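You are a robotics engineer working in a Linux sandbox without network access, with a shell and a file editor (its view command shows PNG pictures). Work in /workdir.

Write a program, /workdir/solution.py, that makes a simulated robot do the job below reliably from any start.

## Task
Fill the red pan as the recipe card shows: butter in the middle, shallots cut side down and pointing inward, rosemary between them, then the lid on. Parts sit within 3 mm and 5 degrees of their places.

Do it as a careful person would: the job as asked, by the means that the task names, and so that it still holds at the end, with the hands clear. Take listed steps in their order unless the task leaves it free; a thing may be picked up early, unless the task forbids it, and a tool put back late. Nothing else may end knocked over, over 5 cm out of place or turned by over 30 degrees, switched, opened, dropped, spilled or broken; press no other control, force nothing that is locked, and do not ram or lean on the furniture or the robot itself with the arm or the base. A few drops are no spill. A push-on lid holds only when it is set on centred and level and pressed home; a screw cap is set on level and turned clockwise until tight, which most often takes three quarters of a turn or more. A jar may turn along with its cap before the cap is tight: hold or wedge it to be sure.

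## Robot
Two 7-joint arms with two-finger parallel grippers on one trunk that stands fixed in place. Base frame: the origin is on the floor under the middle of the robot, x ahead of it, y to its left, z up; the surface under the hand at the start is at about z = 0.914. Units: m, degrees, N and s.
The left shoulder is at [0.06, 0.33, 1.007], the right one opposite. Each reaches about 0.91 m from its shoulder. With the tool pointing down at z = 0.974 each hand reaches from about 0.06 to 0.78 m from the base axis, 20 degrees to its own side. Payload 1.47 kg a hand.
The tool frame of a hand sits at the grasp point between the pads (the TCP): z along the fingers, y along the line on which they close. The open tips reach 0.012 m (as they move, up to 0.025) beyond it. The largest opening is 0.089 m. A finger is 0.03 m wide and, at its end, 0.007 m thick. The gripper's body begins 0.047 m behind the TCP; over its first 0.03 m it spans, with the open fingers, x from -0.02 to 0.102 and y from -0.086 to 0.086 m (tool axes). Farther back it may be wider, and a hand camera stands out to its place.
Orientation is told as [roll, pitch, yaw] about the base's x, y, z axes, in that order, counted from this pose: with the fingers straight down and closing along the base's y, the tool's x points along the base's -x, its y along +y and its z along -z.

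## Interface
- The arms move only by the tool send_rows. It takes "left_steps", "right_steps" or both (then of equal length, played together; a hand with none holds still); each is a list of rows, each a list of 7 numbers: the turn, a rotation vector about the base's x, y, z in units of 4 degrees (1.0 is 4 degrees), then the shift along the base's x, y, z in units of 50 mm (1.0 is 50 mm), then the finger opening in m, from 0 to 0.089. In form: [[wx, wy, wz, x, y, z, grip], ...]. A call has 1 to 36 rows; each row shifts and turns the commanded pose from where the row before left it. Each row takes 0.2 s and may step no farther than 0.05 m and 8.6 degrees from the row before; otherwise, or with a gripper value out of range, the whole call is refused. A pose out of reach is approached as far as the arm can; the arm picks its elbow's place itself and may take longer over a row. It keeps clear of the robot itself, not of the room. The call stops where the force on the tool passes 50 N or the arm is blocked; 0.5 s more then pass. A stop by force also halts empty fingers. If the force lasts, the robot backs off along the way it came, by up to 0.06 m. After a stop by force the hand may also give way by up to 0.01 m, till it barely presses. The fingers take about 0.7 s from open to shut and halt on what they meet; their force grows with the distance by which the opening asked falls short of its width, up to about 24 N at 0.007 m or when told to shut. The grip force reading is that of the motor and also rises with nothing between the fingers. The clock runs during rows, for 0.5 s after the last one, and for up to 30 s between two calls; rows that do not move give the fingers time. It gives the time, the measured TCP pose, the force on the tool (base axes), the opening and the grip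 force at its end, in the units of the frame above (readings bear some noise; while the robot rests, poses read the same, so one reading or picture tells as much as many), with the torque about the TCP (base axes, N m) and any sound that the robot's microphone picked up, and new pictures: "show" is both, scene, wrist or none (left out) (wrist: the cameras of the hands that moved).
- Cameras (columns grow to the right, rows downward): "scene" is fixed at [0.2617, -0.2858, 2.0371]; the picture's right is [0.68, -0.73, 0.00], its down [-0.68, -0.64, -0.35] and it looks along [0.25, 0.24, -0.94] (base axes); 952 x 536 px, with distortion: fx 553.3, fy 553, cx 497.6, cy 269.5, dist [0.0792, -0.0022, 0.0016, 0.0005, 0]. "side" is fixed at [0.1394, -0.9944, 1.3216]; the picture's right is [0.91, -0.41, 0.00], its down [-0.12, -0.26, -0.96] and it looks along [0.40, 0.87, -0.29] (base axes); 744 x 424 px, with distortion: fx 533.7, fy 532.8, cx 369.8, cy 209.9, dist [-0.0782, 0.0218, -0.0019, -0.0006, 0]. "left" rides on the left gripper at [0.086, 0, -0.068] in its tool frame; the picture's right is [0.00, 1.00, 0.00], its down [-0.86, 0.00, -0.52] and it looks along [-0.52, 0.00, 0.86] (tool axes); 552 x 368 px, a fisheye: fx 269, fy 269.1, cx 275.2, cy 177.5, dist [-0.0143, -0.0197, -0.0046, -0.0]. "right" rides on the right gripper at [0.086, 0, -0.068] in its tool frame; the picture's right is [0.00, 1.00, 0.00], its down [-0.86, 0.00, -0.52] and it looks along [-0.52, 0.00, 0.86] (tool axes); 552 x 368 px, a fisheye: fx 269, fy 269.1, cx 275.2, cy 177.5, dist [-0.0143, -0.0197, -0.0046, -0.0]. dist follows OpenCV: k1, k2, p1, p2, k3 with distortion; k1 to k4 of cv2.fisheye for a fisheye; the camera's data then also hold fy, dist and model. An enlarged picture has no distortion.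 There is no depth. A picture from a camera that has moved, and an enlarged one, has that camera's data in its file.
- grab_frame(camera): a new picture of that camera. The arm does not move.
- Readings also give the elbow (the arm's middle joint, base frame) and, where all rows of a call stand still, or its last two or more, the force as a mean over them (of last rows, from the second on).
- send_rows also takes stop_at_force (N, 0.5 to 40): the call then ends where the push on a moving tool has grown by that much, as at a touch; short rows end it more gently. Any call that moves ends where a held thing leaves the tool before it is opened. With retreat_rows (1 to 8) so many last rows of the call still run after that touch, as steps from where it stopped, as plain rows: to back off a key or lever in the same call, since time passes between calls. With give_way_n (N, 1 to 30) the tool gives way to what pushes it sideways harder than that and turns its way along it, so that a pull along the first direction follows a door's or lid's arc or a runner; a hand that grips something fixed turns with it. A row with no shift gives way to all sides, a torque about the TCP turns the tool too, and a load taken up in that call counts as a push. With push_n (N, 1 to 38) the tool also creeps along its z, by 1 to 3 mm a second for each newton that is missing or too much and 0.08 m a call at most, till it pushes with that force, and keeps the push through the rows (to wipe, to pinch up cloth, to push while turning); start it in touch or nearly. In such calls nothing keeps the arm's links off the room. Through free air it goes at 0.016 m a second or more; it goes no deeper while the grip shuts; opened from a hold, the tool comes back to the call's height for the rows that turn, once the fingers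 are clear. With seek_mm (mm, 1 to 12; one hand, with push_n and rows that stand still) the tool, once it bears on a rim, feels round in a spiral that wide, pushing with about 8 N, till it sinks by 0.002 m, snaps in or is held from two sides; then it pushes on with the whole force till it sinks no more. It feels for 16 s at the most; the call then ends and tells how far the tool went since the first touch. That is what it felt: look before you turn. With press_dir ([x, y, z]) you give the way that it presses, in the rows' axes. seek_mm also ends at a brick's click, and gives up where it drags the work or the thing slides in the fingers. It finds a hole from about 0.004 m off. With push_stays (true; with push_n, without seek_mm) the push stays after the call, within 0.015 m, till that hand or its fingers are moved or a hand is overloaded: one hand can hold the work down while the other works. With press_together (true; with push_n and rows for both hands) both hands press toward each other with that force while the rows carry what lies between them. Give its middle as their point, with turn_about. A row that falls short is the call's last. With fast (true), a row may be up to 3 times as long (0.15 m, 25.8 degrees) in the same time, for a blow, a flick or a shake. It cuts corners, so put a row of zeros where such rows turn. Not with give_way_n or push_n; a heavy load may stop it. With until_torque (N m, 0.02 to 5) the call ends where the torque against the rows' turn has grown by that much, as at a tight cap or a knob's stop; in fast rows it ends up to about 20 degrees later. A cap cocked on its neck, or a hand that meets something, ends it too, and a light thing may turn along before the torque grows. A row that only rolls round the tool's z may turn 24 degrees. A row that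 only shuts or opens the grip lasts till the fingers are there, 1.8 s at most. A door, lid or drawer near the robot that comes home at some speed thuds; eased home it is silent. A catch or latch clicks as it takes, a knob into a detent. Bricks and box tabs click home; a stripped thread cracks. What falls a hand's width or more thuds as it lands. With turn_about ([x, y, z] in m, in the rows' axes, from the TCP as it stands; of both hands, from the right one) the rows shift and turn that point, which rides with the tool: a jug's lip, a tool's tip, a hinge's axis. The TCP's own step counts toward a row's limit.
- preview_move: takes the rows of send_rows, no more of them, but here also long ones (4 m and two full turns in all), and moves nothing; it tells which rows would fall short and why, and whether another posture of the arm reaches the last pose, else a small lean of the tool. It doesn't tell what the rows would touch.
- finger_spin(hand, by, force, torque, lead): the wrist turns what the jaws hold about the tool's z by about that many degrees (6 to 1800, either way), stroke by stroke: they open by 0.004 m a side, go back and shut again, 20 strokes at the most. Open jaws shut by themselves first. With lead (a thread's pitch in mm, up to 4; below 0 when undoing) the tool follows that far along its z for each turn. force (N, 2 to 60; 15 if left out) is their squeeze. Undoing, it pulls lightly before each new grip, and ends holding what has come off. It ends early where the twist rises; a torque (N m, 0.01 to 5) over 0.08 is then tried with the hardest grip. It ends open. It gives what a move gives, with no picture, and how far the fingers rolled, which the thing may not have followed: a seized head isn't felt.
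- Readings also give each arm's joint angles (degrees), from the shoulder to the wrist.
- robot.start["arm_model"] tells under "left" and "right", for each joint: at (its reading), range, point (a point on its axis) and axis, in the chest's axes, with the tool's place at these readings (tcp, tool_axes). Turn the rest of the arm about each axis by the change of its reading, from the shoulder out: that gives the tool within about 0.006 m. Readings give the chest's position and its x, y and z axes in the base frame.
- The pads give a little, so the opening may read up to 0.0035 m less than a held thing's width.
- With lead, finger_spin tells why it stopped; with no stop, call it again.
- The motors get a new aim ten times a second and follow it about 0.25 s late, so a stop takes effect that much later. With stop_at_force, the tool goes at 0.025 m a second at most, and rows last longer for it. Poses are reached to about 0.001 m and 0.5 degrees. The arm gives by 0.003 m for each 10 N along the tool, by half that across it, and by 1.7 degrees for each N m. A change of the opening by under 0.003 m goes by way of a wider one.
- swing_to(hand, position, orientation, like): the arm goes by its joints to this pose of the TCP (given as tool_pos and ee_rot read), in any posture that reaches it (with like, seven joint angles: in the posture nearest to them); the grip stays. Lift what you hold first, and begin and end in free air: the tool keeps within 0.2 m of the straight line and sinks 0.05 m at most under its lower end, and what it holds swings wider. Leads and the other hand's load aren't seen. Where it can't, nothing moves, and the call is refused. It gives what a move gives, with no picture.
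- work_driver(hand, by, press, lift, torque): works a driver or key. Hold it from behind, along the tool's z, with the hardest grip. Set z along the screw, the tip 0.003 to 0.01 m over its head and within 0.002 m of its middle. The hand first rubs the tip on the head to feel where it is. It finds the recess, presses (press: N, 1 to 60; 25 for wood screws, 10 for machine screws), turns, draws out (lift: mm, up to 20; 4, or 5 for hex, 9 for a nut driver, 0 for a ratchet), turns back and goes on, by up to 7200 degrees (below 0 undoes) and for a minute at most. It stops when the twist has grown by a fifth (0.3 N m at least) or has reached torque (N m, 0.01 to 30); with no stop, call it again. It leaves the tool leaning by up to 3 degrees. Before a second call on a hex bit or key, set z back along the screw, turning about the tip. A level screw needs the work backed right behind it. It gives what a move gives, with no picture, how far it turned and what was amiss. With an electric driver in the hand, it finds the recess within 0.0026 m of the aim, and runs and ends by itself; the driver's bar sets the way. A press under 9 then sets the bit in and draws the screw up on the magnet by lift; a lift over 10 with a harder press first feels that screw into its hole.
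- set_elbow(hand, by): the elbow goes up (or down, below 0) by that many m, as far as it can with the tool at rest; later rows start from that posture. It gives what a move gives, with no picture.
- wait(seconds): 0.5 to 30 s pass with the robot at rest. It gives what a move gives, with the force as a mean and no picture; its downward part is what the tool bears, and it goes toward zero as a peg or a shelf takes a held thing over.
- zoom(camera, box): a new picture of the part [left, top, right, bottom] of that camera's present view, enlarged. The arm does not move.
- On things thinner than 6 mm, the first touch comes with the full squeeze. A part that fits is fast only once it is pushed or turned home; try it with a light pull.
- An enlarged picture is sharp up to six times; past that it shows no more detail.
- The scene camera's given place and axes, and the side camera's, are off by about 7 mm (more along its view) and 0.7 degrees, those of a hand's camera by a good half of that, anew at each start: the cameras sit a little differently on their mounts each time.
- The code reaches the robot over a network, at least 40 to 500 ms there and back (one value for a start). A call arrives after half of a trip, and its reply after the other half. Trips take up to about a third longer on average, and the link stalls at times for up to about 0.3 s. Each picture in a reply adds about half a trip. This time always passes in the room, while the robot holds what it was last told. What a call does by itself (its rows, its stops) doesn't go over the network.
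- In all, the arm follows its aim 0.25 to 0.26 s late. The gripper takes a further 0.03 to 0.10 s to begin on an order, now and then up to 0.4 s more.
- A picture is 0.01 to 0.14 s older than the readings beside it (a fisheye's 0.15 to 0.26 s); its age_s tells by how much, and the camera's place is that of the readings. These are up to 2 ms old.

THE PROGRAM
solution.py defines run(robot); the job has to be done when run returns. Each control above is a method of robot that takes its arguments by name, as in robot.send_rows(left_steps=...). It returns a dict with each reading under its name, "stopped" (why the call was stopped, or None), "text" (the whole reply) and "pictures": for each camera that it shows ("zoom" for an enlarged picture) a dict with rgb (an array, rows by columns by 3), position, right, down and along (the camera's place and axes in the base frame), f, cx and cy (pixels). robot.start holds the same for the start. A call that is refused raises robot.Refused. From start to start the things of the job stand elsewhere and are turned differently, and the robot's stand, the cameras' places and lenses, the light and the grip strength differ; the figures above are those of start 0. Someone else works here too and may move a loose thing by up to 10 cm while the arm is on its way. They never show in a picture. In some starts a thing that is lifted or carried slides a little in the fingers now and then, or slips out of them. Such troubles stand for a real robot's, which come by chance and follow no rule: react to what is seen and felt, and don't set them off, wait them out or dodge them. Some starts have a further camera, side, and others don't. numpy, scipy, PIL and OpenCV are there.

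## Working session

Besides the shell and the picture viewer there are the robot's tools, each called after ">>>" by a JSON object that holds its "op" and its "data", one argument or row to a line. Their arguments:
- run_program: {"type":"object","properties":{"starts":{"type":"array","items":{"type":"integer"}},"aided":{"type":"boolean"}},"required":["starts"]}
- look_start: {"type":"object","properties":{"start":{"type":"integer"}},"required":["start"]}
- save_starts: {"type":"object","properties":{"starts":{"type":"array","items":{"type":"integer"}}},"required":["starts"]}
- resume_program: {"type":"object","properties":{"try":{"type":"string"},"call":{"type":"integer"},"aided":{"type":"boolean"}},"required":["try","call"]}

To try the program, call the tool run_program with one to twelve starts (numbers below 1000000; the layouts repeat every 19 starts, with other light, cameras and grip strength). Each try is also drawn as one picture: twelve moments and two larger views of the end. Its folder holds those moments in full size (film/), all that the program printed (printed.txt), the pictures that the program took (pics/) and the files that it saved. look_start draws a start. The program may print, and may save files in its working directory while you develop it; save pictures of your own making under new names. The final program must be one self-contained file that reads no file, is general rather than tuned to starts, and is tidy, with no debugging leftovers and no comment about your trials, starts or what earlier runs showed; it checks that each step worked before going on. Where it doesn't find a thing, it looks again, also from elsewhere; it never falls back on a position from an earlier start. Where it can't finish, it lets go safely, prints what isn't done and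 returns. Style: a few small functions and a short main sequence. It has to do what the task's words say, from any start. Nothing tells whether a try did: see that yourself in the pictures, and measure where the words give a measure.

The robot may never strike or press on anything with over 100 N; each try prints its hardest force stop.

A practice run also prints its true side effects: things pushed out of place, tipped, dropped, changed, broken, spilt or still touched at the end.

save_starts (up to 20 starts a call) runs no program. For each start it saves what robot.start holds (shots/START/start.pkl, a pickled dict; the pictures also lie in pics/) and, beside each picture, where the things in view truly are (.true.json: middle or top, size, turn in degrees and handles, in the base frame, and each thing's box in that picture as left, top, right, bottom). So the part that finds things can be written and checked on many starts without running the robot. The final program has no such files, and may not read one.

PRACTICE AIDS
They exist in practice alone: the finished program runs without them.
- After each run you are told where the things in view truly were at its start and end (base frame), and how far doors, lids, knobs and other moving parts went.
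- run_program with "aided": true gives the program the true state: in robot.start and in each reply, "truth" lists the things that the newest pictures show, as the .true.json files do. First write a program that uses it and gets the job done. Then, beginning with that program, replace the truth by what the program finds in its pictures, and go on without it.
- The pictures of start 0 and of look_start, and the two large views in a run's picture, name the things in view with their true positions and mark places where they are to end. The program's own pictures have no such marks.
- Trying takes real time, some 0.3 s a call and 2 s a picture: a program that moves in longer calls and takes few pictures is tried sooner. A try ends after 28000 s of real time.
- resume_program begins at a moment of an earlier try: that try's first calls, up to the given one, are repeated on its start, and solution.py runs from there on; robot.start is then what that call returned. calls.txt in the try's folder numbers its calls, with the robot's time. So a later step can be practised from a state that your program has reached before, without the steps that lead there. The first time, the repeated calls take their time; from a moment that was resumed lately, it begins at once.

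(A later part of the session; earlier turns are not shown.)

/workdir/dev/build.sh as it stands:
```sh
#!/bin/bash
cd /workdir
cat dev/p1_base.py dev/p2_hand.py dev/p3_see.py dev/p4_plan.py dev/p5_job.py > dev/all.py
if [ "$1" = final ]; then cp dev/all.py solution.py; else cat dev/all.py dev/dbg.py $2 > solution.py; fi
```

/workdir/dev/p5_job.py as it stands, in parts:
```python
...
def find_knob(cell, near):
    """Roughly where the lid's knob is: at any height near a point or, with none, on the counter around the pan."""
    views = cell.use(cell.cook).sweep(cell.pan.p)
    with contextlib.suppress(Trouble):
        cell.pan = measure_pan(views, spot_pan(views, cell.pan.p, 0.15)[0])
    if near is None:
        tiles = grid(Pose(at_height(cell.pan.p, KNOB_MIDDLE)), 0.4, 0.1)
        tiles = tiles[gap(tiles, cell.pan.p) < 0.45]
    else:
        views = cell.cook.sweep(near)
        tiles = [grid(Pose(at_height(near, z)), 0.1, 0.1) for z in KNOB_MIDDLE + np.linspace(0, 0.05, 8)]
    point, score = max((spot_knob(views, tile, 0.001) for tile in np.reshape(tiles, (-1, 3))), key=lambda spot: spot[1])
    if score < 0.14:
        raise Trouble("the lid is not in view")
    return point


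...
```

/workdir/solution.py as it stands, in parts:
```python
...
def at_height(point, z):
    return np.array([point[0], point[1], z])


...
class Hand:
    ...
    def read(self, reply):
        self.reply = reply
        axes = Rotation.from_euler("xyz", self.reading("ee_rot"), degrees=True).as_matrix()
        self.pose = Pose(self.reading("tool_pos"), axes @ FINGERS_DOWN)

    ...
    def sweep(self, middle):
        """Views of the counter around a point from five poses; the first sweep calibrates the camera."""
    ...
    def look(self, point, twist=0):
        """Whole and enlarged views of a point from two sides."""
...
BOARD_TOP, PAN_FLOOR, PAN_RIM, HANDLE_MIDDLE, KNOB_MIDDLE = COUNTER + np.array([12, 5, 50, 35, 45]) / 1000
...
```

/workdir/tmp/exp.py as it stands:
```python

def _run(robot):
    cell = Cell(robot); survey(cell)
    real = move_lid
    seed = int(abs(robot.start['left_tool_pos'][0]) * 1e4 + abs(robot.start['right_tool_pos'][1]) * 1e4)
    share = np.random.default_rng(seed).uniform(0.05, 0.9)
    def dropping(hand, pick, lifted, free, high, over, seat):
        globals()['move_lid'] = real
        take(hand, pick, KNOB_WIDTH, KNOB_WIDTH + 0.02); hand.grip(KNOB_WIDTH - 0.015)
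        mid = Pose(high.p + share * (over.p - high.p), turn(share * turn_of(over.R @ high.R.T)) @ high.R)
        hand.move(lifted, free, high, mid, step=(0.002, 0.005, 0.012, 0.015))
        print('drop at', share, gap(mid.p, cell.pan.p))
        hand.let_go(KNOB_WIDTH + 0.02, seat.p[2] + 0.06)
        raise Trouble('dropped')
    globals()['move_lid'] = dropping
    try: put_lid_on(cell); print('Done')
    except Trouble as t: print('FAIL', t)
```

```bash
cd /workdir && cat dev/p3_see.py dev/dbg.py
```

```text
# ------------------------------------------------------------------ things

def revolved(xs, radii, sweep=360, height=1.0, base=0.0):
    """Points on a body of revolution about x, from its profile in mm."""
    x = np.union1d(xs, np.arange(xs[0], xs[-1], 3.0))
    ring = np.roll(heading(np.arange(0, sweep + 1, 7.5 if sweep < 360 else 15)), 1, -1) * [0, 1, height]
    points = np.interp(x, xs, radii)[:, None, None] * ring + x[:, None, None] * [1, 0, 0] + base * UP
    return points.reshape(-1, 3) / 1000


def block(size, rounding):
    """Points on a box with rounded edges, from its size in mm."""
    core = np.array(size) / 2 - rounding
    marks = [np.r_[-half - rounding, np.linspace(-half, half, 7), half + rounding] for half in core]
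    points = np.array([p for p in itertools.product(*marks) if (np.abs(p) > core).any()])
    outward = points - np.clip(points, -core, core)
    return (points - outward + rounding * outward / np.linalg.norm(outward, axis=1)[:, None]) / 1000


def needle(number, angle):
    """Points on one of the flat needles that spiral round a sprig's stem, from its angle to the stem."""
    tip = turn([137.508 * number, 0, 0]) @ turn([0, -angle, 0]) @ [12, 0, 0] - 0.7 * UP
    shares = [(0, 0, 0), (0.3, 1.35, 0), (0.3, -1.35, 0), (0.6, 1.2, 0), (0.6, -1.2, 0),
              (0.45, 0, 0.3), (0.45, 0, -0.3), (1, 0, 0)]
    return (shares @ np.array([tip, heading(bearing(tip) + 90), UP]) + [0.785 * number - 26.3, 0, 0]) / 1000


NEEDLES = np.array([needle(*pair) for pair in enumerate([
    39, 34, 34, 45, 43, 43, 38, 35, 32, 36, 42, 38, 47, 39, 33, 37, 40, 42, 27, 38, 40, 38,
    44, 36, 31, 42, 31, 33, 42, 40, 36, 39, 42, 33, 39, 34, 40, 35, 39, 38, 37, 38, 36, 39,
    31, 34, 33, 27, 26, 28, 29, 35, 32, 28, 34, 21, 24, 26, 21, 25, 21, 22, 18, 13])])
SHALLOT = revolved([-26.7, -26, -24, -21, -17, -12, -7, -2, 3, 8, 13, 18, 26.7],
                   [0, 5.7, 9.3, 12.3, 14.5, 16.2, 16.7, 16.4, 15.5, 13.8, 11.4, 8, 1.2], 180, 1.13, -9.5)
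BODY = {"butter": block((28, 28, 17), 1.5), "shallot": SHALLOT, "rosemary": revolved([-36, 36], [8, 8])}
LOOKS = {**BODY, "board": block((230, 280, 12), 2),
         "knob": np.roll(revolved([-7, -6, 6, 7], [16.5, 17.5, 17.5, 16.5]), -1, 1),
         "rosemary": revolved([-26, -19, -10, 15, 28, 33], [1, 6, 6.8, 6.3, 4.7, 1.5])}
AREA = {"butter": 1050e-6, "shallot": 1400e-6, "rosemary": 680e-6, "board": 0.065}
BOARD_TOP, PAN_FLOOR, PAN_RIM, HANDLE_MIDDLE, KNOB_MIDDLE = COUNTER + np.array([12, 5, 50, 35, 45]) / 1000
PART_MIDDLE = COUNTER + 0.016
RIM_RADIUS = 0.1161
BOARD_HALF = np.array([0.115, 0.14])


def resting(kind, point, yaw, lean=0 * UP):
    """The pose of a part that lies on this point: flat, or leaned about its own axes."""
    axes = turn(yaw * UP) @ turn(lean)
    return Pose(point - (BODY[kind] @ axes[2]).min() * UP, axes)


# -------------------------------------------------------------- perception

def coloured(view, points, kind):
    """Where a top view shows the colour of this kind of thing."""
    rgb = blur(view.colours(points), 1)
    light = rgb.mean(-1)
    r, g, b = np.moveaxis(rgb, -1, 0) / (light + 0.03)
    yellow = 2 * g - r - b > max(0.21, np.percentile((2 * g - r - b)[::4, ::4], 75) + 0.05)
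    saturated = (rgb * view.white)[..., 1] > 238
    washed_out = saturated | (abs(g - r - 0.02) < 0.06) & (light > 1.5)
    return view.sees(points) & {
        "butter": yellow & (g - r < 0.03) & (r - b > 0.25) & (light > 0.5) | washed_out & (g - b > 0.22),
        "glare": washed_out & (g - b > np.where(saturated, -0.08, 0.03)),
        "shallot": b - g + 0.3 * np.minimum(r - g, 0.3) > 0.15,
        "shaded shallot": (r + b - 2 * g > 0.2) & (b - g > -0.05) & (r - g < 0.8),
        "rosemary": (g - np.maximum(r, b) > 0.07) & (light < 1.6),
        "board": (g - b > 0.15) & (r - g > 0.1) & (r - g < 1.3 * (g - b)),
        "enamel": (abs(r - b) < 0.33) & (light > 1.15),
        "red": (r - g > 0.35) & (abs(g - b) < 0.2 * (r - g)),
    }[kind]


def redness(view, points):
    rgb = view.colours(points)
    return (rgb[..., 0] - rgb[..., 1]) / (rgb.mean(-1) + 0.03)


def disc(diameter):
    return cv2.getStructuringElement(cv2.MORPH_ELLIPSE, (int(diameter) | 1,) * 2)


def patches(view, points, kind, glare=False):
    """The patches in a top view that may be of this kind, as (flat pose, outline); glare may count too."""
    step = gap(points[0, 0], points[0, 1])
    mask = np.uint8(coloured(view, points, kind) | (glare and coloured(view, points, "glare")))
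    if kind == "rosemary":
        near = cv2.dilate(cv2.morphologyEx(mask, cv2.MORPH_OPEN, disc(0.0008 / step)), disc(0.012 / step))
        greener = cv2.morphologyEx(blur(redness(view, points), 1), cv2.MORPH_BLACKHAT, disc(0.018 / step)) > 0.13
        mask = cv2.morphologyEx(near & greener | mask & (not view.enlarged), cv2.MORPH_CLOSE, disc(0.004 / step))
    mask = cv2.morphologyEx(mask, cv2.MORPH_OPEN, disc(0.003 / step))
    if kind == "shallot":
        mask = cv2.dilate(mask, disc(0.016 / step)) & coloured(view, points, "shaded shallot")
        purple = view.colours(points) @ [1, -2, 1]
        mask &= cv2.erode(mask, disc(0.003 / step)) | (blur(purple, 1) > blur(purple, 3))
        mask = cv2.morphologyEx(mask, cv2.MORPH_OPEN, disc(0.003 / step))
    inner = cv2.erode(np.uint8(view.sees(points)), disc(5), borderValue=0) > 0
    for contour in cv2.findContours(mask, cv2.RETR_EXTERNAL, cv2.CHAIN_APPROX_NONE)[0]:
        share = cv2.contourArea(contour) * step ** 2 / AREA[kind]
        if not 0.3 < share < 4:
            continue
        inside = points[cv2.drawContours(0 * mask, [contour], 0, 1, -1) > 0]
        axis = np.linalg.eigh(np.cov(inside.T))[1][:, -1]
        x, y = contour[::max(1, len(contour) // 120), 0].T
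        for piece in np.array_split(inside[np.argsort(inside @ axis)], max(1, int(share + 0.35))):
            axis = np.linalg.eigh(np.cov(piece.T))[1][:, -1]
            yield Pose.flat(piece.mean(0), bearing(axis)), points[y, x][inner[y, x]]


def cast(points, eye, z):
    """Where (mm) the rays from the eye through the points meet the height z."""
    return (eye + (points - eye) * (z - eye[2]) / (points[..., 2:] - eye[2]))[..., :2] * 1000


def off_silhouette(points, eye, outline):
    """How far (mm) each point of an outline lies outside a convex body seen from the eye."""
    shadow = cast(points, eye, outline[0, 2])
    hull = shadow[cv2.convexHull(np.float32(shadow), returnPoints=False)[:, 0]]
    normals = heading(bearing(np.roll(hull, -1, 0) - hull) - 90)[:, :2]
    return (outline[:, :2] * 1000 @ normals.T - (hull * normals).sum(1)).max(1)


def fit_silhouettes(kind, outlines, pose, free, scales=(3, 0.5)):
    """The pose whose silhouettes follow the (eye, outline) pairs, and the share of them that it misses."""
    def nudged(values):
        step = np.zeros(6)
        step[free] = values
        return pose.nudged(step)

    def misfit(values):
        points = nudged(values).out(LOOKS[kind])
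        return np.concatenate([off_silhouette(points, *pair) for pair in outlines] + [0.02 * values]) / rough

    values, rough = np.zeros(len(free)), 2 if kind == "rosemary" else 1
    for scale in scales:
        values = least_squares(misfit, values, loss="cauchy", f_scale=scale, max_nfev=25, xtol=1e-3,
                               jac=lambda v: approx_fprime(v, misfit, 0.02)).x
    return nudged(values), np.mean(1 - np.exp(-misfit(values) ** 2))


def needle_lean(view, pose):
    """Above 0 if a sprig's needles fan out toward the +x of the pose, below 0 if the other way."""
    points = grid(pose, (0.024, 0.007), 0.00025)
    across, along = np.gradient(np.log(blur(view.colours(points).mean(-1), 1) + 0.1))
    return -(along * across * np.sign(pose.into(points)[..., 1])).sum() / (along ** 2 + across ** 2).sum()


def upright(kind, pose):
    """The most upright of the poses in which a part looks the same."""
    if kind == "rosemary":
        x = pose.R[:, 0]
        y = heading(pose.yaw + 90)
        return Pose(pose.p, np.array([x, y, np.cross(x, y)]).T)
    if kind == "butter" and pose.tilt > 90:
        return Pose(pose.p, pose.R @ turn([180, 0, 0]))
    return pose


def measure_part(kind, views, near, ground):
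    """The pose of the part that the close-ups show near a point; ground gives the height under it."""
    def clearance(pose):
        body = pose.out(BODY[kind])
        return body[:, 2] - ground(body)

    points = grid(Pose(at_height(near, PART_MIDDLE)), 0.075, 0.0003)
    outlines, guesses, glare = [], [], kind == "butter" and ground(near) in (COUNTER, BOARD_TOP)
    for view in views:
        found = [(guess, edge[gap(edge, guess.p) < 0.04]) for guess, edge in patches(view, points, kind, glare)]
        found = [patch for patch in found if len(patch[1]) > 20]
        if not found:
            raise Trouble(f"no {kind} is in view where it was expected")
        guess, outline = min(found, key=lambda patch: gap(patch[0].p, near))
        guesses.append(guess)
        outlines.append((view.pose.p, outline))
    middle, yaw = np.mean([guess.p for guess in guesses], 0), guesses[0].yaw
    starts = {"butter": itertools.product((0, 45, 90, 135), (0, -45, 45, 90)),
              "shallot": itertools.product((0, 180), (0, -25, 25, -155, 155)), "rosemary": ((0, 0), (180, 0))}[kind]
    fits = [fit_silhouettes(kind, outlines, Pose(middle, turn((yaw + spin) * UP) @ turn([roll, 0, 0])), range(6))
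            for spin, roll in starts]
    if kind == "rosemary":
        fits = [fit for fit in fits if sum(needle_lean(view, upright(kind, fit[0])) for view in views) > 0] or fits
    pose, missed = min(fits, key=lambda fit: fit[1] + 6 * abs(clearance(fit[0]).min()))
    pose = upright(kind, pose)
    for level in np.unique(ground(pose.out(BODY[kind])))[:2]:
        lying, missed_lying = fit_silhouettes(kind, outlines, resting(kind, at_height(pose.p, level), pose.yaw), [0, 1, 5])
        if missed_lying < missed + 0.09 and np.mean(clearance(lying) < -0.002) < 0.03:
            pose, missed = lying, missed_lying
            break
    if missed > 0.45:
        raise Trouble(f"the pictures of the {kind} do not agree")
    return pose


def match_needles(views, pose):
    """The pose of a sprig that lies flat, refined by its needles, and how far it is rolled about its stem."""
    def detail(image):
        return blur(image, 1) - blur(image, 5)

    def drawn(eye, roll):
        image = np.zeros((81, 321), np.uint8)
        for points in cast(NEEDLES @ turn([roll, 0, 0]).T, eye, 0) * 4 + [160, 40]:
            cv2.fillConvexPoly(image, cv2.convexHull(np.int32(points * 8)), 1, shift=3)
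        return detail(image)

    frames = [Pose.flat(pose.p, pose.yaw + change) for change in np.arange(-4.2, 4.3, 0.6)]
    seen = [[detail(np.minimum(-redness(view, grid(frame, (0.046, 0.014), 0.00025)), 0.3)) for view in views]
            for frame in frames]
    matches = [(0.4, pose, 0)]
    for roll in range(-135, 181, 45):
        drawings = [drawn(pose.into(view.pose.p), roll) for view in views]
        for frame, images in zip(frames, seen):
            peaks = [cv2.minMaxLoc(cv2.matchTemplate(*pair, cv2.TM_CCOEFF_NORMED)) for pair in zip(images, drawings)]
            shift = np.append(np.mean([peak[3] for peak in peaks], 0) - [24, 16], 0) * 0.00025
            matches.append((np.mean([peak[1] for peak in peaks]), frame @ Pose(shift), roll))
    return max(matches, key=lambda match: match[0])[1:]


def sightings(views, middle, kind):
    """Where at least two of the views show a part of this kind, as rough poses, the surest first."""
    points = grid(Pose(at_height(middle, PART_MIDDLE)), 0.5, 0.001)
    poses = [pose for view in views for pose, _ in patches(view, points, kind)]
    while poses:
        spots = np.array([pose.p for pose in poses])
        distances = gap(spots[:, None], spots)
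        best = (distances < 0.014).sum(1).argmax()
        if (distances[best] < 0.014).sum() < 2:
            return
        yield Pose(spots[distances[best] < 0.014].mean(0), poses[best].R)
        poses = list(itertools.compress(poses, distances[best] > 0.028))


def vote(views, points, opinion):
    """The mean of the views' opinions on each point; steep views count more."""
    rays = np.array([view.pose.p - points for view in views])
    weights = np.array([view.sees(points) for view in views]) * rays[..., 2] ** 2 / (rays ** 2).sum(-1)
    return np.float32((weights * [opinion(view) for view in views]).sum(0) / (weights.sum(0) + 0.4))


def colour_vote(views, points, kind):
    return vote(views, points, lambda view: coloured(view, points, kind))


def mean_over(image, region):
    return cv2.filter2D(image, -1, np.float32(region / region.sum()), borderType=cv2.BORDER_CONSTANT)


def ring(inner, outer, step):
    radius = gap(grid(Pose([0, 0, 0]), outer, step), 0)
    return (radius >= inner) & (radius <= outer)


def best_spot(points, score):
    return points.reshape(-1, 3)[score.argmax()], score.max()


def spot_pan(views, middle, half):
    """The rough centre of the pan: pale enamel with red around it."""
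    points = grid(Pose(at_height(middle, PAN_RIM - 0.01)), half, 0.003)
    red = np.maximum(colour_vote(views, points, "red"), colour_vote(views, points + 0.01 * UP, "red"))
    enamel = mean_over(colour_vote(views, points, "enamel") - red, ring(0, 0.105, 0.003))
    return best_spot(points, np.maximum(enamel, 0) ** 2 * mean_over(cv2.dilate(red, disc(5)), ring(0.112, 0.13, 0.003)))


def spot_board(views, middle, half):
    """The rough pose of the board: a wooden rectangle of its size with none around it."""
    points = grid(Pose(at_height(middle, BOARD_TOP)), half, 0.004)
    wood, found = colour_vote(views, points, "board"), []
    for yaw in range(0, 180, 6):
        beyond = (abs(grid(Pose.flat([0, 0, 0], -yaw), 0.24, 0.004))[..., :2] - BOARD_HALF).max(-1)
        spot, score = best_spot(points, mean_over(wood, beyond < 0) - 2 * mean_over(wood, abs(beyond - 0.025) < 0.015))
        found.append((Pose.flat(spot - 0.006 * UP, yaw), score))
    return max(found, key=lambda pair: pair[1])


def spot_knob(views, near, step):
    """The lid's knob within 5 cm of a point: a dark patch of its shape with brighter ground on every side."""
    def contrast(view):
        light = np.clip(view.colours(points).mean(-1), 0.4, 1.1)
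        beyond = off_silhouette(LOOKS["knob"] + near, view.pose.p, around.reshape(-1, 3)).reshape(sector.shape)
        band = np.sign(beyond) * (abs(beyond) < 3)
        rises = [mean_over(light, (sector == n) & (band > 0)) - mean_over(light, (sector == n) & (band < 0))
                 for n in range(6)]
        return np.min(rises, 0) + np.mean(rises, 0) - np.maximum(mean_over(light, beyond < 0) - 0.7, 0)

    points, around = grid(Pose(near), 0.08, step), grid(Pose(near), 0.03, step)
    sector = (bearing(around - near) + 180) // 60 % 6
    views = [view for view in views if view.sees(points[::10, ::10]).any()]
    if not views:
        return near, 0
    return best_spot(points, vote(views, points, contrast) * (abs(points - near).max(-1) < 0.052))


def measure_board(views, board):
    points = grid(Pose(at_height(board.p, BOARD_TOP)), 0.3, 0.001)
    outlines = [(view.pose.p, outline) for view in views
                for pose, outline in patches(view, points, "board") if gap(pose.p, board.p) < 0.15 and len(outline)]
    if not outlines:
        raise Trouble("the board is not in view")
    return fit_silhouettes("board", outlines, board, [0, 1, 5], (10, 2, 0.5))[0]


def rim_points(views, centre, reach):
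    """Where, going out from the centre, the pan's pale inside turns into its red rim."""
    radii = RIM_RADIUS + np.arange(-reach, reach, 0.0002)
    points = at_height(centre, PAN_RIM) + heading(np.arange(0, 360, 2.0))[:, None] * radii[:, None]
    found = []
    for view in views:
        rise = np.gradient(blur(redness(view, points), 2), axis=1)
        rows = np.flatnonzero(view.sees(points).all(1) & (rise.max(1) > 0.012))
        found.append(points[rows, rise[rows].argmax(1)])
    return np.concatenate(found)


def measure_rim(views, centre):
    """The centre of the pan's rim."""
    def misfit(xy):
        return (gap(rim, np.append(xy, 0)) - RIM_RADIUS) * 1000

    for reach, scale in ((0.03, 5), (0.005, 0.4)):
        rim = rim_points(views, centre, reach)
        if len(rim) < 60:
            raise Trouble("the pan's rim is not in view")
        centre = at_height(least_squares(misfit, centre[:2], loss="cauchy", f_scale=scale).x, PAN_RIM)
    if np.median(abs(misfit(centre[:2]))) > 0.8:
        raise Trouble("the pan's rim is not clearly in view")
    return centre


def measure_pan(views, centre):
    """The pose of the pan's floor, with x along the handle."""
    centre = at_height(measure_rim(views, centre), HANDLE_MIDDLE)
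    angles = np.arange(0, 360, 0.5)
    points = centre + heading(angles)[:, None] * np.arange(0.15, 0.25, 0.002)[:, None]
    pose = Pose.flat(centre, angles[blur(colour_vote(views, points, "red"), 6).mean(1).argmax()])
    points = grid(pose.moved(0.2 * pose.R[:, 0]), (0.05, 0.025), 0.0005)
    turns = []
    for view in views:
        red = np.clip(redness(view, points) - 0.2, 0, 0.4) * view.sees(points).all(0)
        columns = red.sum(0) > 10
        turns.append((red * bearing(pose.into(points))).sum(0)[columns] / red.sum(0)[columns])
    turns = np.concatenate(turns)
    if len(turns) < 100:
        raise Trouble("the pan's handle is not in view")
    return Pose.flat(at_height(centre, PAN_FLOOR), pose.yaw + turns.mean())


def balanced(picture):
    """A view of an uncalibrated camera, with its colours set by the grey things at counter height."""
    points = grid(Pose([0.5, 0, COUNTER]), (0.3, 0.5), 0.005)
    view = View(picture)
    colours = blur(view.colours(points), 2)[view.sees(points)]
    grey = colours[(np.ptp(colours, axis=1) < 0.3 * colours.mean(1)) & (colours.mean(1) > 25)]
    return View(picture, white=np.median(grey, 0) if len(grey) > 100 else 90)


# ================================================================ development logging
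import pickle as _pk, time as _tm, traceback as _tb
_LIMIT = 2600
_F = open('log.txt', 'w'); _P = open('log.pkl', 'wb'); _S = dict(truth=[], t=0, n=0, cell=None, short=[])
def _log(*a):
    print('%6.1f #%d' % (_S['t'], _S['n']), *a, file=_F, flush=True)
def print(*a, _p=print, **k):
    if 'file' in k: return _p(*a, **k)
    _log('PRINT', *a); _p('%d' % _S['t'], *[str(x)[:110] for x in a])
def _keep(tag, views, **k):
    vs = [dict(v.picture, rgb=cv2.imencode('.png', v.picture['rgb'], [cv2.IMWRITE_PNG_COMPRESSION, 1])[1]) for v in views]
    _pk.dump(dict(tag=tag, t=_S['t'], n=_S['n'], pics=vs, truth=_S['truth'], **k), _P); _P.flush()
def _r(x, n=1): return np.round(x, n).tolist()
def _truth(kind, p):
    ts = [t for t in _S['truth'] if kind in t['name']]
    return min(ts, key=lambda t: np.linalg.norm(np.array(t['centre']) - p)) if ts else None
def _cmp(kind, pose):
    t = _truth(kind, pose.p)
    return '' if not t else 'err %s yaw %.1f tilt %.0f/%d' % (_r((pose.p - t['centre']) * 1000), wrap(pose.yaw - t['yaw'], PERIOD.get(kind, 180)), pose.tilt, t['tilt'])
class _Robot:
    def __init__(s, r): s.r = r; s.start = r.start; s.Refused = r.Refused
    def __getattr__(s, name):
        def call(**k):
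            try: out = getattr(s.r, name)(**k)
            except Exception as e:
                _log('EXC', name, e); raise
            if _S['t'] > _LIMIT: raise RuntimeError('dev time limit')
            _S['n'] += 1; _S['t'] = out.get('time_s', _S['t'])
            if name == 'grab_frame' and out.get('truth'): _S['truth'] = out['truth']
            if out.get('stopped'): _log('  stopped', name, out['stopped'][:150])
            if name == 'preview_move' and 'fall short' in out['text']: _log('  preview', out['text'][:300])
            for line in out['text'].splitlines():
                if 'sound' in line.lower() or 'heard' in line.lower(): _log('  SOUND', line)
            return out
        return call
def _wrap(name, before=None, after=None, owner=None):
    f = getattr(owner, name) if owner else globals()[name]
    def g(*a, **k):
        if before: before(*a, **k)
        out = f(*a, **k)
        if after: after(out, *a, **k)
        return out
    setattr(owner, name, g) if owner else globals().__setitem__(name, g)
def _meta(h):
    c = _S['cell']
    return dict(hand=h.name, mount=(h.mount.p, h.mount.R), white=h.white, pan=(c.pan.p, c.pan.R), board=(c.board.p, c.board.R))
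def _st(h): return '%s p%s tw%.0f lean%.0f j7 %.0f w%.1f g%.1f F%s' % (h.name, _r(h.pose.p, 4), h.twist(h.pose), 180 - h.pose.tilt, h.reading('joint angles')[6], h.reading('width') * 1000, h.reading('grip_force'), _r(h.reading('ft_force')))
def _err(h, pose): return 'd%s r%s' % (_r((h.pose.p - pose.p) * 1000), _r(turn_of(h.pose.R @ pose.R.T)))
_wrap('__init__', after=lambda o, s, r: _S.update(cell=s), owner=Cell)
_wrap('look', after=lambda o, h, p, *a: _keep('look', o[0] + o[1], point=p, kind=_S.get('kind'), **_meta(h)), owner=Hand)
_wrap('sweep', after=lambda o, h, p: _keep('sweep', o, point=p, **_meta(h)), owner=Hand)
_wrap('overview', after=lambda o, c: _log('overview', _r(c.pan.p, 3), _r(c.board.p, 3), c.cook.name))
def _surveyed(o, c):
    t = _truth('enamel', c.pan.p)
    _log('survey pan', _r(c.pan.p, 4), _r(c.pan.yaw), t and (_r((c.pan.out(np.array([.0725, 0, .02])) - t['centre']) * 1000), t['yaw']), 'board', _cmp('bamboo', c.board), 'cpu %.0f' % _tm.process_time())
    for p in c.parts: _log('   ', p.kind, _r(p.pose.p, 3), bool(p.slot), _cmp(p.kind, p.pose))
_wrap('survey', after=_surveyed)
_wrap('inspect', before=lambda c, p: _S.update(kind=p.kind), after=lambda o, c, p: _log('inspect', p.kind, _r(p.pose.p, 4), _r(p.pose.yaw), 'tilt %.0f' % p.pose.tilt, 'roll', p.roll, _cmp(p.kind, p.pose)))
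_wrap('measure_rim', after=lambda o, v, c: _log('  rim', _r((o - c)[:2] * 1000)))
def _mis(o, p, g):
    if gap(p.pose.p, g.p) < .03: _log('  OFF %s %.2f' % (p.kind, o), _r(g.into(p.pose.p) * 1000), _r(wrap(p.pose.yaw - g.yaw, PERIOD[p.kind])))
_wrap('misplacement', after=_mis)
def _carry(c, part, m):
    g = part.pose.R.T @ m.pick.R
    tag = m.hand.name[0].upper() + part.kind[0] + ('~' if gap(m.goal.p, c.pan.p) > .1 else '!' if gap(part.pose.p, m.goal.p) < .02 else '>')
    _S['short'].append(tag)
    _log('CARRY', tag, 'lean %.0f/%.0f twist %.0f/%.0f spin %.0f pitch %.0f roll %.0f at %s w %.0f/%.0f' % (180 - m.pick.tilt, 180 - m.place.tilt, m.hand.twist(m.pick), m.hand.twist(m.place), wrap(bearing(g[:, 1]) - 90, 180), np.degrees(np.arcsin(g[2, 0])), np.degrees(np.arcsin(g[2, 1])), _r(part.pose.into(m.pick.out(UP * tip_length(m.width))) * 1000), m.width * 1000, m.opening * 1000), 'goal', _r(m.goal.p, 4), _r(m.goal.yaw))
_wrap('carry', before=_carry)
_wrap('nudge', before=lambda h, p, a, b: (_S['short'].append('N'), _log('NUDGE', _r(a.p, 4), _r(b.p, 4))), after=lambda o, h, p, a, b: _log('  nudged', _st(h)))
_wrap('take', after=lambda o, h, pick, *a: _log('  took', _st(h), _err(h, pick)))
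_wrap('set_down', before=lambda h, pose: _log('  over', _st(h)), after=lambda o, h, pose: _log('  down', _st(h), _err(h, pose)))
_wrap('measure_knob', before=lambda h, n: _S.update(kind='knob'), after=lambda o, h, n: _log('knob', _r(o, 4), _truth('lid', o)))
_wrap('spot_knob', after=lambda o, v, n, step: o[1] > .1 and _log('  spot_knob', _r(o[0], 4), _r(o[1], 2), step))
_wrap('lid_path', after=lambda o, c, h, k, s: _log('LID', [_r(p.p, 3) for p in o], 'lean %.0f' % (180 - o[0].tilt)))
_run = run
def run(robot):
    try: _run(_Robot(robot))
    except Exception:
        _log(_tb.format_exc()); print(_tb.format_exc()[-600:], file=__import__('sys').stdout)
    print('cpu %.0f' % _tm.process_time(), ' '.join(_S['short']))
```

```bash
cd /workdir && python - <<'E'
p='dev/p5_job.py'
s=open(p).read()
s=s.replace("        views = cell.cook.sweep(near)\n","        views = cell.cook.look(at_height(near, KNOB_MIDDLE + 0.03))[0]\n")
open(p,'w').write(s)
E
bash dev/build.sh x tmp/exp.py && python -c "import ast;ast.parse(open('/workdir/solution.py').read())"
```

```text
(no output)
```

>>> {"op": "run_program", "data": {
  "starts": [7,26,45,3],
  "aided": true
}}

```text
start 7: the program ran to its end; ended at 307 s after 111 calls; force stops 0; side effects: none; picture: runs/020_start7/film.png
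truly, at the start (base frame, m): red enamel pan middle [0.745, -0.234, 0.939], turned -79.0 degrees; butter pat middle [0.527, 0.156, 0.934], turned -112.0 degrees; shallot half middle [0.46, 0.195, 0.935], turned 139.0 degrees; shallot half middle [0.583, 0.123, 0.935], turned 41.0 degrees; shallot half middle [0.516, 0.275, 0.923], turned -68.0 degrees; shallot half middle [0.304, 0.058, 0.923], turned -116.0 degrees; shallot half middle [0.664, 0.151, 0.923], turned 33.0 degrees; rosemary sprig middle [0.422, 0.159, 0.932], turned 159.0 degrees; rosemary sprig middle [0.415, -0.068, 0.922], turned 135.0 degrees; glass pan lid middle [0.892, -0.405, 0.94], turned -32.0 degrees; bamboo board middle [0.502, 0.067, 0.92], turned -43.0 degrees
truly, at the end (base frame, m): red enamel pan middle [0.745, -0.234, 0.939], turned -79.0 degrees; butter pat middle [0.527, 0.156, 0.934], turned -112.0 degrees; shallot half middle [0.46, 0.195, 0.935], turned 139.0 degrees; shallot half middle [0.583, 0.123, 0.935], turned 41.0 degrees; shallot half middle [0.516, 0.275, 0.923], turned -68.0 degrees; shallot half middle [0.304, 0.058, 0.923], turned -116.0 degrees; shallot half middle [0.664, 0.151, 0.923], turned 33.0 degrees; rosemary sprig middle [0.422, 0.159, 0.932], turned 159.0 degrees; rosemary sprig middle [0.415, -0.068, 0.922], turned 135.0 degrees; glass pan lid middle [0.732, -0.163, 0.983], turned -13.0 degrees; bamboo board middle [0.502, 0.067, 0.92], turned -43.0 degrees; recipe card middle [1.077, -0.16, 1.047], turned -45.0 degrees
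186 drop at 0.12111889012180556 0.2572424642213043
189 lid: dropped; looking again
305 Done
305 cpu 69

start 26: the program ran to its end; ended at 258 s after 111 calls; force stops 0; side effects: none; picture: runs/020_start26/film.png
truly, at the start (base frame, m): red enamel pan middle [0.745, -0.234, 0.939], turned -79.0 degrees; butter pat middle [0.527, 0.156, 0.934], turned -112.0 degrees; shallot half middle [0.46, 0.195, 0.935], turned 139.0 degrees; shallot half middle [0.583, 0.123, 0.935], turned 41.0 degrees; shallot half middle [0.516, 0.275, 0.923], turned -68.0 degrees; shallot half middle [0.304, 0.058, 0.923], turned -116.0 degrees; shallot half middle [0.664, 0.151, 0.923], turned 33.0 degrees; rosemary sprig middle [0.422, 0.159, 0.932], turned 159.0 degrees; rosemary sprig middle [0.415, -0.068, 0.922], turned 135.0 degrees; glass pan lid middle [0.892, -0.405, 0.94], turned -32.0 degrees; bamboo board middle [0.502, 0.067, 0.92], turned -43.0 degrees
truly, at the end (base frame, m): red enamel pan middle [0.745, -0.234, 0.939], turned -79.0 degrees; butter pat middle [0.527, 0.156, 0.934], turned -112.0 degrees; shallot half middle [0.46, 0.195, 0.935], turned 139.0 degrees; shallot half middle [0.583, 0.123, 0.935], turned 41.0 degrees; shallot half middle [0.516, 0.275, 0.923], turned -68.0 degrees; shallot half middle [0.304, 0.058, 0.923], turned -116.0 degrees; shallot half middle [0.664, 0.151, 0.923], turned 33.0 degrees; rosemary sprig middle [0.422, 0.159, 0.932], turned 159.0 degrees; rosemary sprig middle [0.415, -0.068, 0.922], turned 135.0 degrees; glass pan lid middle [0.731, -0.164, 0.983], turned -12.0 degrees; bamboo board middle [0.502, 0.067, 0.92], turned -43.0 degrees; recipe card middle [1.077, -0.16, 1.047], turned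 -45.0 degrees
169 drop at 0.7024767831321469 0.08527267044679554
172 lid: dropped; looking again
258 Done
258 cpu 69

start 45: the program ran to its end; ended at 312 s after 135 calls; force stops 0; side effects: none; picture: runs/020_start45/film.png
truly, at the start (base frame, m): red enamel pan middle [0.745, -0.234, 0.939], turned -79.0 degrees; butter pat middle [0.527, 0.156, 0.934], turned -112.0 degrees; shallot half middle [0.46, 0.195, 0.935], turned 139.0 degrees; shallot half middle [0.583, 0.123, 0.935], turned 41.0 degrees; shallot half middle [0.516, 0.275, 0.923], turned -68.0 degrees; shallot half middle [0.304, 0.058, 0.923], turned -116.0 degrees; shallot half middle [0.664, 0.151, 0.923], turned 33.0 degrees; rosemary sprig middle [0.422, 0.159, 0.932], turned 159.0 degrees; rosemary sprig middle [0.415, -0.068, 0.922], turned 135.0 degrees; glass pan lid middle [0.892, -0.405, 0.94], turned -32.0 degrees; bamboo board middle [0.502, 0.067, 0.92], turned -43.0 degrees
truly, at the end (base frame, m): red enamel pan middle [0.745, -0.234, 0.939], turned -79.0 degrees; butter pat middle [0.527, 0.156, 0.934], turned -112.0 degrees; shallot half middle [0.46, 0.195, 0.935], turned 139.0 degrees; shallot half middle [0.583, 0.123, 0.935], turned 41.0 degrees; shallot half middle [0.516, 0.275, 0.923], turned -68.0 degrees; shallot half middle [0.304, 0.058, 0.923], turned -116.0 degrees; shallot half middle [0.664, 0.151, 0.923], turned 33.0 degrees; rosemary sprig middle [0.422, 0.159, 0.932], turned 159.0 degrees; rosemary sprig middle [0.415, -0.068, 0.922], turned 135.0 degrees; glass pan lid middle [0.731, -0.162, 0.983], turned -12.0 degrees; bamboo board middle [0.502, 0.067, 0.92], turned -43.0 degrees; recipe card middle [1.077, -0.16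, 1.047], turned -45.0 degrees
175 drop at 0.3056341227223659 0.20283781277676383
178 lid: dropped; looking again
311 Done
311 cpu 70

start 3: the program ran to its end; ended at 267 s after 113 calls; force stops 0; side effects: none; picture: runs/020_start3/film.png
truly, at the start (base frame, m): red enamel pan middle [0.509, -0.297, 0.939], turned -124.0 degrees; butter pat middle [0.541, 0.039, 0.934], turned 37.0 degrees; shallot half middle [0.727, 0.15, 0.935], turned -31.0 degrees; shallot half middle [0.763, 0.048, 0.93], turned -154.0 degrees; shallot half middle [0.592, 0.184, 0.935], turned 153.0 degrees; shallot half middle [0.68, 0.222, 0.931], turned -138.0 degrees; shallot half middle [0.631, 0.051, 0.935], turned -122.0 degrees; rosemary sprig middle [0.655, -0.001, 0.934], turned 3.0 degrees; rosemary sprig middle [0.386, 0.196, 0.922], turned 8.0 degrees; glass pan lid middle [0.526, -0.539, 0.94], turned -82.0 degrees; bamboo board middle [0.602, 0.086, 0.92], turned -86.0 degrees
truly, at the end (base frame, m): red enamel pan middle [0.509, -0.297, 0.939], turned -124.0 degrees; butter pat middle [0.541, 0.039, 0.934], turned 37.0 degrees; shallot half middle [0.727, 0.15, 0.935], turned -31.0 degrees; shallot half middle [0.763, 0.048, 0.93], turned -154.0 degrees; shallot half middle [0.592, 0.184, 0.935], turned 153.0 degrees; shallot half middle [0.68, 0.222, 0.931], turned -138.0 degrees; shallot half middle [0.631, 0.051, 0.935], turned -122.0 degrees; rosemary sprig middle [0.655, -0.001, 0.934], turned 3.0 degrees; rosemary sprig middle [0.386, 0.196, 0.922], turned 8.0 degrees; glass pan lid middle [0.551, -0.237, 0.983], turned -37.0 degrees; bamboo board middle [0.602, 0.086, 0.92], turned -86.0 degrees; recipe card middle [0.808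, -0.468, 1.047], turned -89.0 degrees
170 drop at 0.5173216108275573 0.14603910820221128
173 lid: dropped; looking again
266 Done
266 cpu 72
```

```bash
cd /workdir && ls runs | tail -8 && for d in runs/020_*; do echo == $d; grep -E "PRINT|knob|LID|stopped|SOUND|EXC" $d/log.txt | cut -c1-200; done; grep -n "cell.cook.look" dev/p5_job.py
```

```text
019_start2
019_start26
019_start3
019_start7
020_start26
020_start3
020_start45
020_start7
== runs/020_start26
 127.1 #41   spot_knob [0.8924, -0.4048, 0.959] 0.2199999988079071 0.001
 127.1 #41   spot_knob [0.3214, -0.3008, 0.959] 0.10999999940395355 0.001
 145.4 #47   spot_knob [0.8924, -0.4058, 0.959] 0.41999998688697815 0.0005
 145.4 #47   spot_knob [0.8919, -0.4048, 0.959] 0.4699999988079071 0.0005
 145.4 #47 knob [0.8923, -0.4053, 0.9574] {'name': 'glass pan lid', 'centre': [0.892, -0.405, 0.94], 'size': [0.242, 0.242, 0.052], 'yaw': -32.0, 'tilt': 0, 'foot_top_z': [0.914, 0.966]}
 145.4 #47 LID [[0.883, -0.405, 0.966], [0.883, -0.405, 0.97], [0.91, -0.403, 0.97], [0.902, -0.402, 1.044], [0.723, -0.165, 1.044], [0.723, -0.165, 1.011]] lean 45
 169.6 #60 PRINT drop at 0.7024767831321469 0.08527267044679554
 172.4 #62 PRINT lid: dropped; looking again
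 202.3 #78   spot_knob [0.7835, -0.2312, 0.9876] 0.10000000149011612 0.001
 202.3 #78   spot_knob [0.7845, -0.2382, 0.9947] 0.11999999731779099 0.001
 202.3 #78   spot_knob [0.7865, -0.2322, 1.0019] 0.25 0.001
 202.3 #78   spot_knob [0.7855, -0.2342, 1.009] 0.4699999988079071 0.001
 217.2 #84   spot_knob [0.7855, -0.2342, 1.009] 0.6499999761581421 0.0005
 217.2 #84   spot_knob [0.7855, -0.2342, 1.009] 0.5299999713897705 0.0005
 217.2 #84 knob [0.7855, -0.2342, 1.009] {'name': 'glass pan lid', 'centre': [0.785, -0.234, 0.99], 'size': [0.242, 0.242, 0.052], 'yaw': -19.0, 'tilt': 0, 'foot_top_z': [0.964, 1.016]}
 217.2 #84 LID [[0.781, -0.235, 1.021], [0.781, -0.235, 1.025], [0.781, -0.235, 1.025], [0.781, -0.235, 1.047], [0.727, -0.164, 1.047], [0.727, -0.164, 1.014]] lean 19
 250.2 #103   stopped send_rows stopped in row 8 (right hand): the force on the tool changed by as much as was asked; the commanded pose now lies on the row's line, as far along as t
 258.0 #111   spot_knob [0.7316, -0.1642, 1.002] 0.6100000143051147 0.0005
 258.0 #111   spot_knob [0.7316, -0.1642, 1.002] 0.7400000095367432 0.0005
 258.0 #111 knob [0.7316, -0.1642, 1.002] {'name': 'glass pan lid', 'centre': [0.731, -0.164, 0.983], 'size': [0.242, 0.242, 0.052], 'yaw': -12.0, 'tilt': 0, 'foot_top_z': [0.957, 1.009]}
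 258.0 #111 PRINT Done
 258.0 #111 PRINT cpu 69 
== runs/020_start3
 129.6 #41   spot_knob [0.5268, -0.5382, 0.959] 0.23999999463558197 0.001
 129.6 #41   spot_knob [0.2518, -0.3342, 0.959] 0.10999999940395355 0.001
 129.6 #41   spot_knob [0.1808, -0.0922, 0.959] 0.10999999940395355 0.001
 129.6 #41   spot_knob [0.1678, -0.0882, 0.959] 0.11999999731779099 0.001
 148.0 #47   spot_knob [0.5263, -0.5392, 0.959] 0.5400000214576721 0.0005
 148.0 #47   spot_knob [0.5263, -0.5387, 0.959] 0.6000000238418579 0.0005
 148.0 #47 knob [0.526, -0.5388, 0.9582] {'name': 'glass pan lid', 'centre': [0.526, -0.539, 0.94], 'size': [0.242, 0.242, 0.052], 'yaw': -82.0, 'tilt': 0, 'foot_top_z': [0.914, 0.966]}
 148.0 #47 LID [[0.526, -0.539, 0.971], [0.526, -0.539, 0.975], [0.526, -0.539, 0.975], [0.526, -0.539, 1.048], [0.55, -0.237, 1.048], [0.55, -0.237, 1.015]] lean 0
 170.8 #60 PRINT drop at 0.5173216108275573 0.14603910820221128
 173.6 #62 PRINT lid: dropped; looking again
 203.7 #78   spot_knob [0.5642, -0.4526, 0.9661] 0.17000000178813934 0.001
 203.7 #78   spot_knob [0.5662, -0.4426, 0.9733] 0.23000000417232513 0.001
 203.7 #78   spot_knob [0.3862, -0.4346, 0.9804] 0.12999999523162842 0.001
 203.7 #78   spot_knob [0.5672, -0.4426, 0.9804] 0.4099999964237213 0.001
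 203.7 #78   spot_knob [0.3922, -0.4356, 0.9876] 0.10999999940395355 0.001
 203.7 #78   spot_knob [0.5682, -0.4426, 0.9876] 0.28999999165534973 0.001
 203.7 #78   spot_knob [0.5672, -0.4436, 0.9947] 0.18000000715255737 0.001
 203.7 #78   spot_knob [0.5702, -0.4356, 0.9947] 0.12999999523162842 0.001
 203.7 #78   spot_knob [0.5682, -0.4426, 1.0019] 0.10999999940395355 0.001
 218.9 #84   spot_knob [0.5662, -0.4406, 0.9804] 0.3499999940395355 0.0005
 218.9 #84   spot_knob [0.5657, -0.4431, 0.9804] 0.4699999988079071 0.0005
 218.9 #84 knob [0.5675, -0.4423, 0.9846] {'name': 'glass pan lid', 'centre': [0.567, -0.437, 0.968], 'size': [0.242, 0.242, 0.052], 'yaw': -61.0, 'tilt': 15, 'foot_top_z': [0.9, 1.036]}
 218.9 #84 LID [[0.569, -0.445, 0.997], [0.569, -0.445, 1.001], [0.569, -0.445, 1.001], [0.567, -0.442, 1.048], [0.55, -0.237, 1.048], [0.55, -0.237, 1.015]] lean 14
 258.6 #105   stopped send_rows stopped in row 6 (right hand): the force on the tool changed by as much as was asked; the commanded pose now lies on the row's line, as far along as t
 266.7 #113   spot_knob [0.5512, -0.2371, 1.002] 0.5799999833106995 0.0005
 266.7 #113   spot_knob [0.5507, -0.2376, 1.002] 0.699999988079071 0.0005
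 266.7 #113 knob [0.5512, -0.2373, 1.0026] {'name': 'glass pan lid', 'centre': [0.551, -0.237, 0.983], 'size': [0.242, 0.242, 0.052], 'yaw': -37.0, 'tilt': 0, 'foot_top_z': [0.957, 1.009]}
 266.7 #113 PRINT Done
 266.7 #113 PRINT cpu 72 
== runs/020_start45
 131.2 #41   spot_knob [0.7362, -0.3558, 0.959] 0.10999999940395355 0.001
 131.2 #41   spot_knob [0.8912, -0.4048, 0.959] 0.2199999988079071 0.001
 131.2 #41   spot_knob [0.3142, -0.3038, 0.959] 0.10999999940395355 0.001
 150.2 #47   spot_knob [0.8917, -0.4053, 0.959] 0.41999998688697815 0.0005
 150.2 #47   spot_knob [0.8917, -0.4048, 0.959] 0.49000000953674316 0.0005
 150.2 #47 knob [0.8918, -0.4051, 0.9581] {'name': 'glass pan lid', 'centre': [0.892, -0.405, 0.94], 'size': [0.242, 0.242, 0.052], 'yaw': -32.0, 'tilt': 0, 'foot_top_z': [0.914, 0.966]}
 150.2 #47 LID [[0.883, -0.404, 0.967], [0.883, -0.404, 0.971], [0.91, -0.402, 0.971], [0.902, -0.402, 1.044], [0.722, -0.165, 1.044], [0.722, -0.165, 1.011]] lean 45
 175.1 #60 PRINT drop at 0.3056341227223659 0.20283781277676383
 178.2 #62 PRINT lid: dropped; looking again
 209.3 #78   spot_knob [0.8739, -0.3322, 0.9733] 0.15000000596046448 0.001
 209.3 #78   spot_knob [0.8719, -0.3342, 0.9804] 0.28999999165534973 0.001
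 209.3 #78   spot_knob [0.8699, -0.3352, 0.9876] 0.4699999988079071 0.001
 209.3 #78   spot_knob [0.8679, -0.3332, 0.9947] 0.20000000298023224 0.001
 225.3 #84   spot_knob [0.8704, -0.3352, 0.9876] 0.44999998807907104 0.0005
 225.3 #84   spot_knob [0.8699, -0.3337, 0.9876] 0.4699999988079071 0.0005
 225.3 #84 knob [0.8705, -0.3345, 0.9848] {'name': 'glass pan lid', 'centre': [0.865, -0.333, 0.971], 'size': [0.242, 0.242, 0.052], 'yaw': -26.0, 'tilt': 17, 'foot_top_z': [0.907, 1.034]}
 225.3 #84 LID [[0.863, -0.335, 0.996], [0.863, -0.335, 1.0], [0.863, -0.335, 1.0], [0.861, -0.334, 1.043], [0.722, -0.165, 1.043], [0.722, -0.165, 1.01]] lean 34
 239.2 #90   stopped send_rows stopped in row 5 (right hand): the force on the tool changed by as much as was asked; the commanded pose now lies on the row's line, as far along as t
 265.0 #102   stopped send_rows stopped in row 5 (right hand): the force on the tool changed by as much as was asked; the commanded pose now lies on the row's line, as far along as t
 273.9 #110   spot_knob [0.7338, -0.1622, 1.002] 0.6000000238418579 0.0005
 273.9 #110   spot_knob [0.7338, -0.1622, 1.002] 0.6600000262260437 0.0005
 273.9 #110 knob [0.7338, -0.1622, 1.002] {'name': 'glass pan lid', 'centre': [0.733, -0.162, 0.983], 'size': [0.242, 0.242, 0.052], 'yaw': -12.0, 'tilt': 0, 'foot_top_z': [0.957, 1.009]}
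 273.9 #110 LID [[0.732, -0.163, 1.015], [0.732, -0.163, 1.019], [0.732, -0.163, 1.019], [0.732, -0.163, 1.048], [0.729, -0.163, 1.048], [0.729, -0.163, 1.015]] lean 10
 303.1 #127   stopped send_rows stopped in row 12 (right hand): the force on the tool changed by as much as was asked; the commanded pose now lies on the row's line, as far along as 
 311.2 #135   spot_knob [0.7313, -0.1622, 1.002] 0.6000000238418579 0.0005
 311.2 #135   spot_knob [0.7308, -0.1617, 1.002] 0.6000000238418579 0.0005
 311.2 #135 knob [0.7309, -0.162, 1.001] {'name': 'glass pan lid', 'centre': [0.731, -0.162, 0.983], 'size': [0.242, 0.242, 0.052], 'yaw': -12.0, 'tilt': 0, 'foot_top_z': [0.957, 1.009]}
 311.2 #135 PRINT Done
 311.2 #135 PRINT cpu 70 
== runs/020_start7
 141.5 #41   spot_knob [0.8911, -0.4048, 0.959] 0.23999999463558197 0.001
 141.5 #41   spot_knob [0.3211, -0.3008, 0.959] 0.10999999940395355 0.001
 161.8 #47   spot_knob [0.8921, -0.4053, 0.959] 0.47999998927116394 0.0005
 161.8 #47   spot_knob [0.8916, -0.4048, 0.959] 0.5400000214576721 0.0005
 161.8 #47 knob [0.8919, -0.4051, 0.9582] {'name': 'glass pan lid', 'centre': [0.892, -0.405, 0.94], 'size': [0.242, 0.242, 0.052], 'yaw': -32.0, 'tilt': 0, 'foot_top_z': [0.914, 0.966]}
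 161.8 #47 LID [[0.883, -0.404, 0.967], [0.883, -0.404, 0.971], [0.909, -0.402, 0.971], [0.901, -0.402, 1.044], [0.722, -0.165, 1.044], [0.722, -0.165, 1.011]] lean 45
 186.4 #58 PRINT drop at 0.12111889012180556 0.2572424642213043
 189.7 #60 PRINT lid: dropped; looking again
 225.2 #76   spot_knob [0.7902, -0.2827, 0.959] 0.11999999731779099 0.001
 225.2 #76   spot_knob [0.8402, -0.2457, 0.959] 0.11999999731779099 0.001
 225.2 #76   spot_knob [0.9032, -0.3687, 0.9661] 0.17000000178813934 0.001
 225.2 #76   spot_knob [0.7932, -0.2837, 0.9661] 0.10000000149011612 0.001
 225.2 #76   spot_knob [0.8402, -0.2467, 0.9661] 0.10000000149011612 0.001
 225.2 #76   spot_knob [0.9012, -0.3707, 0.9733] 0.38999998569488525 0.001
 225.2 #76   spot_knob [0.7902, -0.2837, 0.9733] 0.10000000149011612 0.001
 225.2 #76   spot_knob [0.8992, -0.3717, 0.9804] 0.5 0.001
 225.2 #76   spot_knob [0.7382, -0.3047, 0.9804] 0.10999999940395355 0.001
 225.2 #76   spot_knob [0.8972, -0.3697, 0.9876] 0.1899999976158142 0.001
 242.8 #82   spot_knob [0.8992, -0.3722, 0.9804] 0.6299999952316284 0.0005
 242.8 #82   spot_knob [0.8987, -0.3702, 0.9804] 0.46000000834465027 0.0005
 242.8 #82 knob [0.8996, -0.3712, 0.977] {'name': 'glass pan lid', 'centre': [0.896, -0.372, 0.961], 'size': [0.242, 0.242, 0.052], 'yaw': -30.0, 'tilt': 11, 'foot_top_z': [0.902, 1.02]}
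 242.8 #82 LID [[0.891, -0.37, 0.987], [0.891, -0.37, 0.991], [0.891, -0.37, 0.991], [0.889, -0.371, 1.042], [0.721, -0.165, 1.042], [0.721, -0.165, 1.009]] lean 42
 294.6 #103   stopped send_rows stopped in row 11 (right hand): the force on the tool changed by as much as was asked; the commanded pose now lies on the row's line, as far along as 
 305.7 #111   spot_knob [0.732, -0.1632, 1.002] 0.6200000047683716 0.0005
 305.7 #111   spot_knob [0.732, -0.1622, 1.002] 0.6800000071525574 0.0005
 305.7 #111 knob [0.7318, -0.1628, 1.0003] {'name': 'glass pan lid', 'centre': [0.732, -0.163, 0.983], 'size': [0.242, 0.242, 0.052], 'yaw': -13.0, 'tilt': 0, 'foot_top_z': [0.957, 1.009]}
 305.7 #111 PRINT Done
 305.7 #111 PRINT cpu 69 
287:        views = cell.cook.look(at_height(near, KNOB_MIDDLE + 0.03))[0]
```

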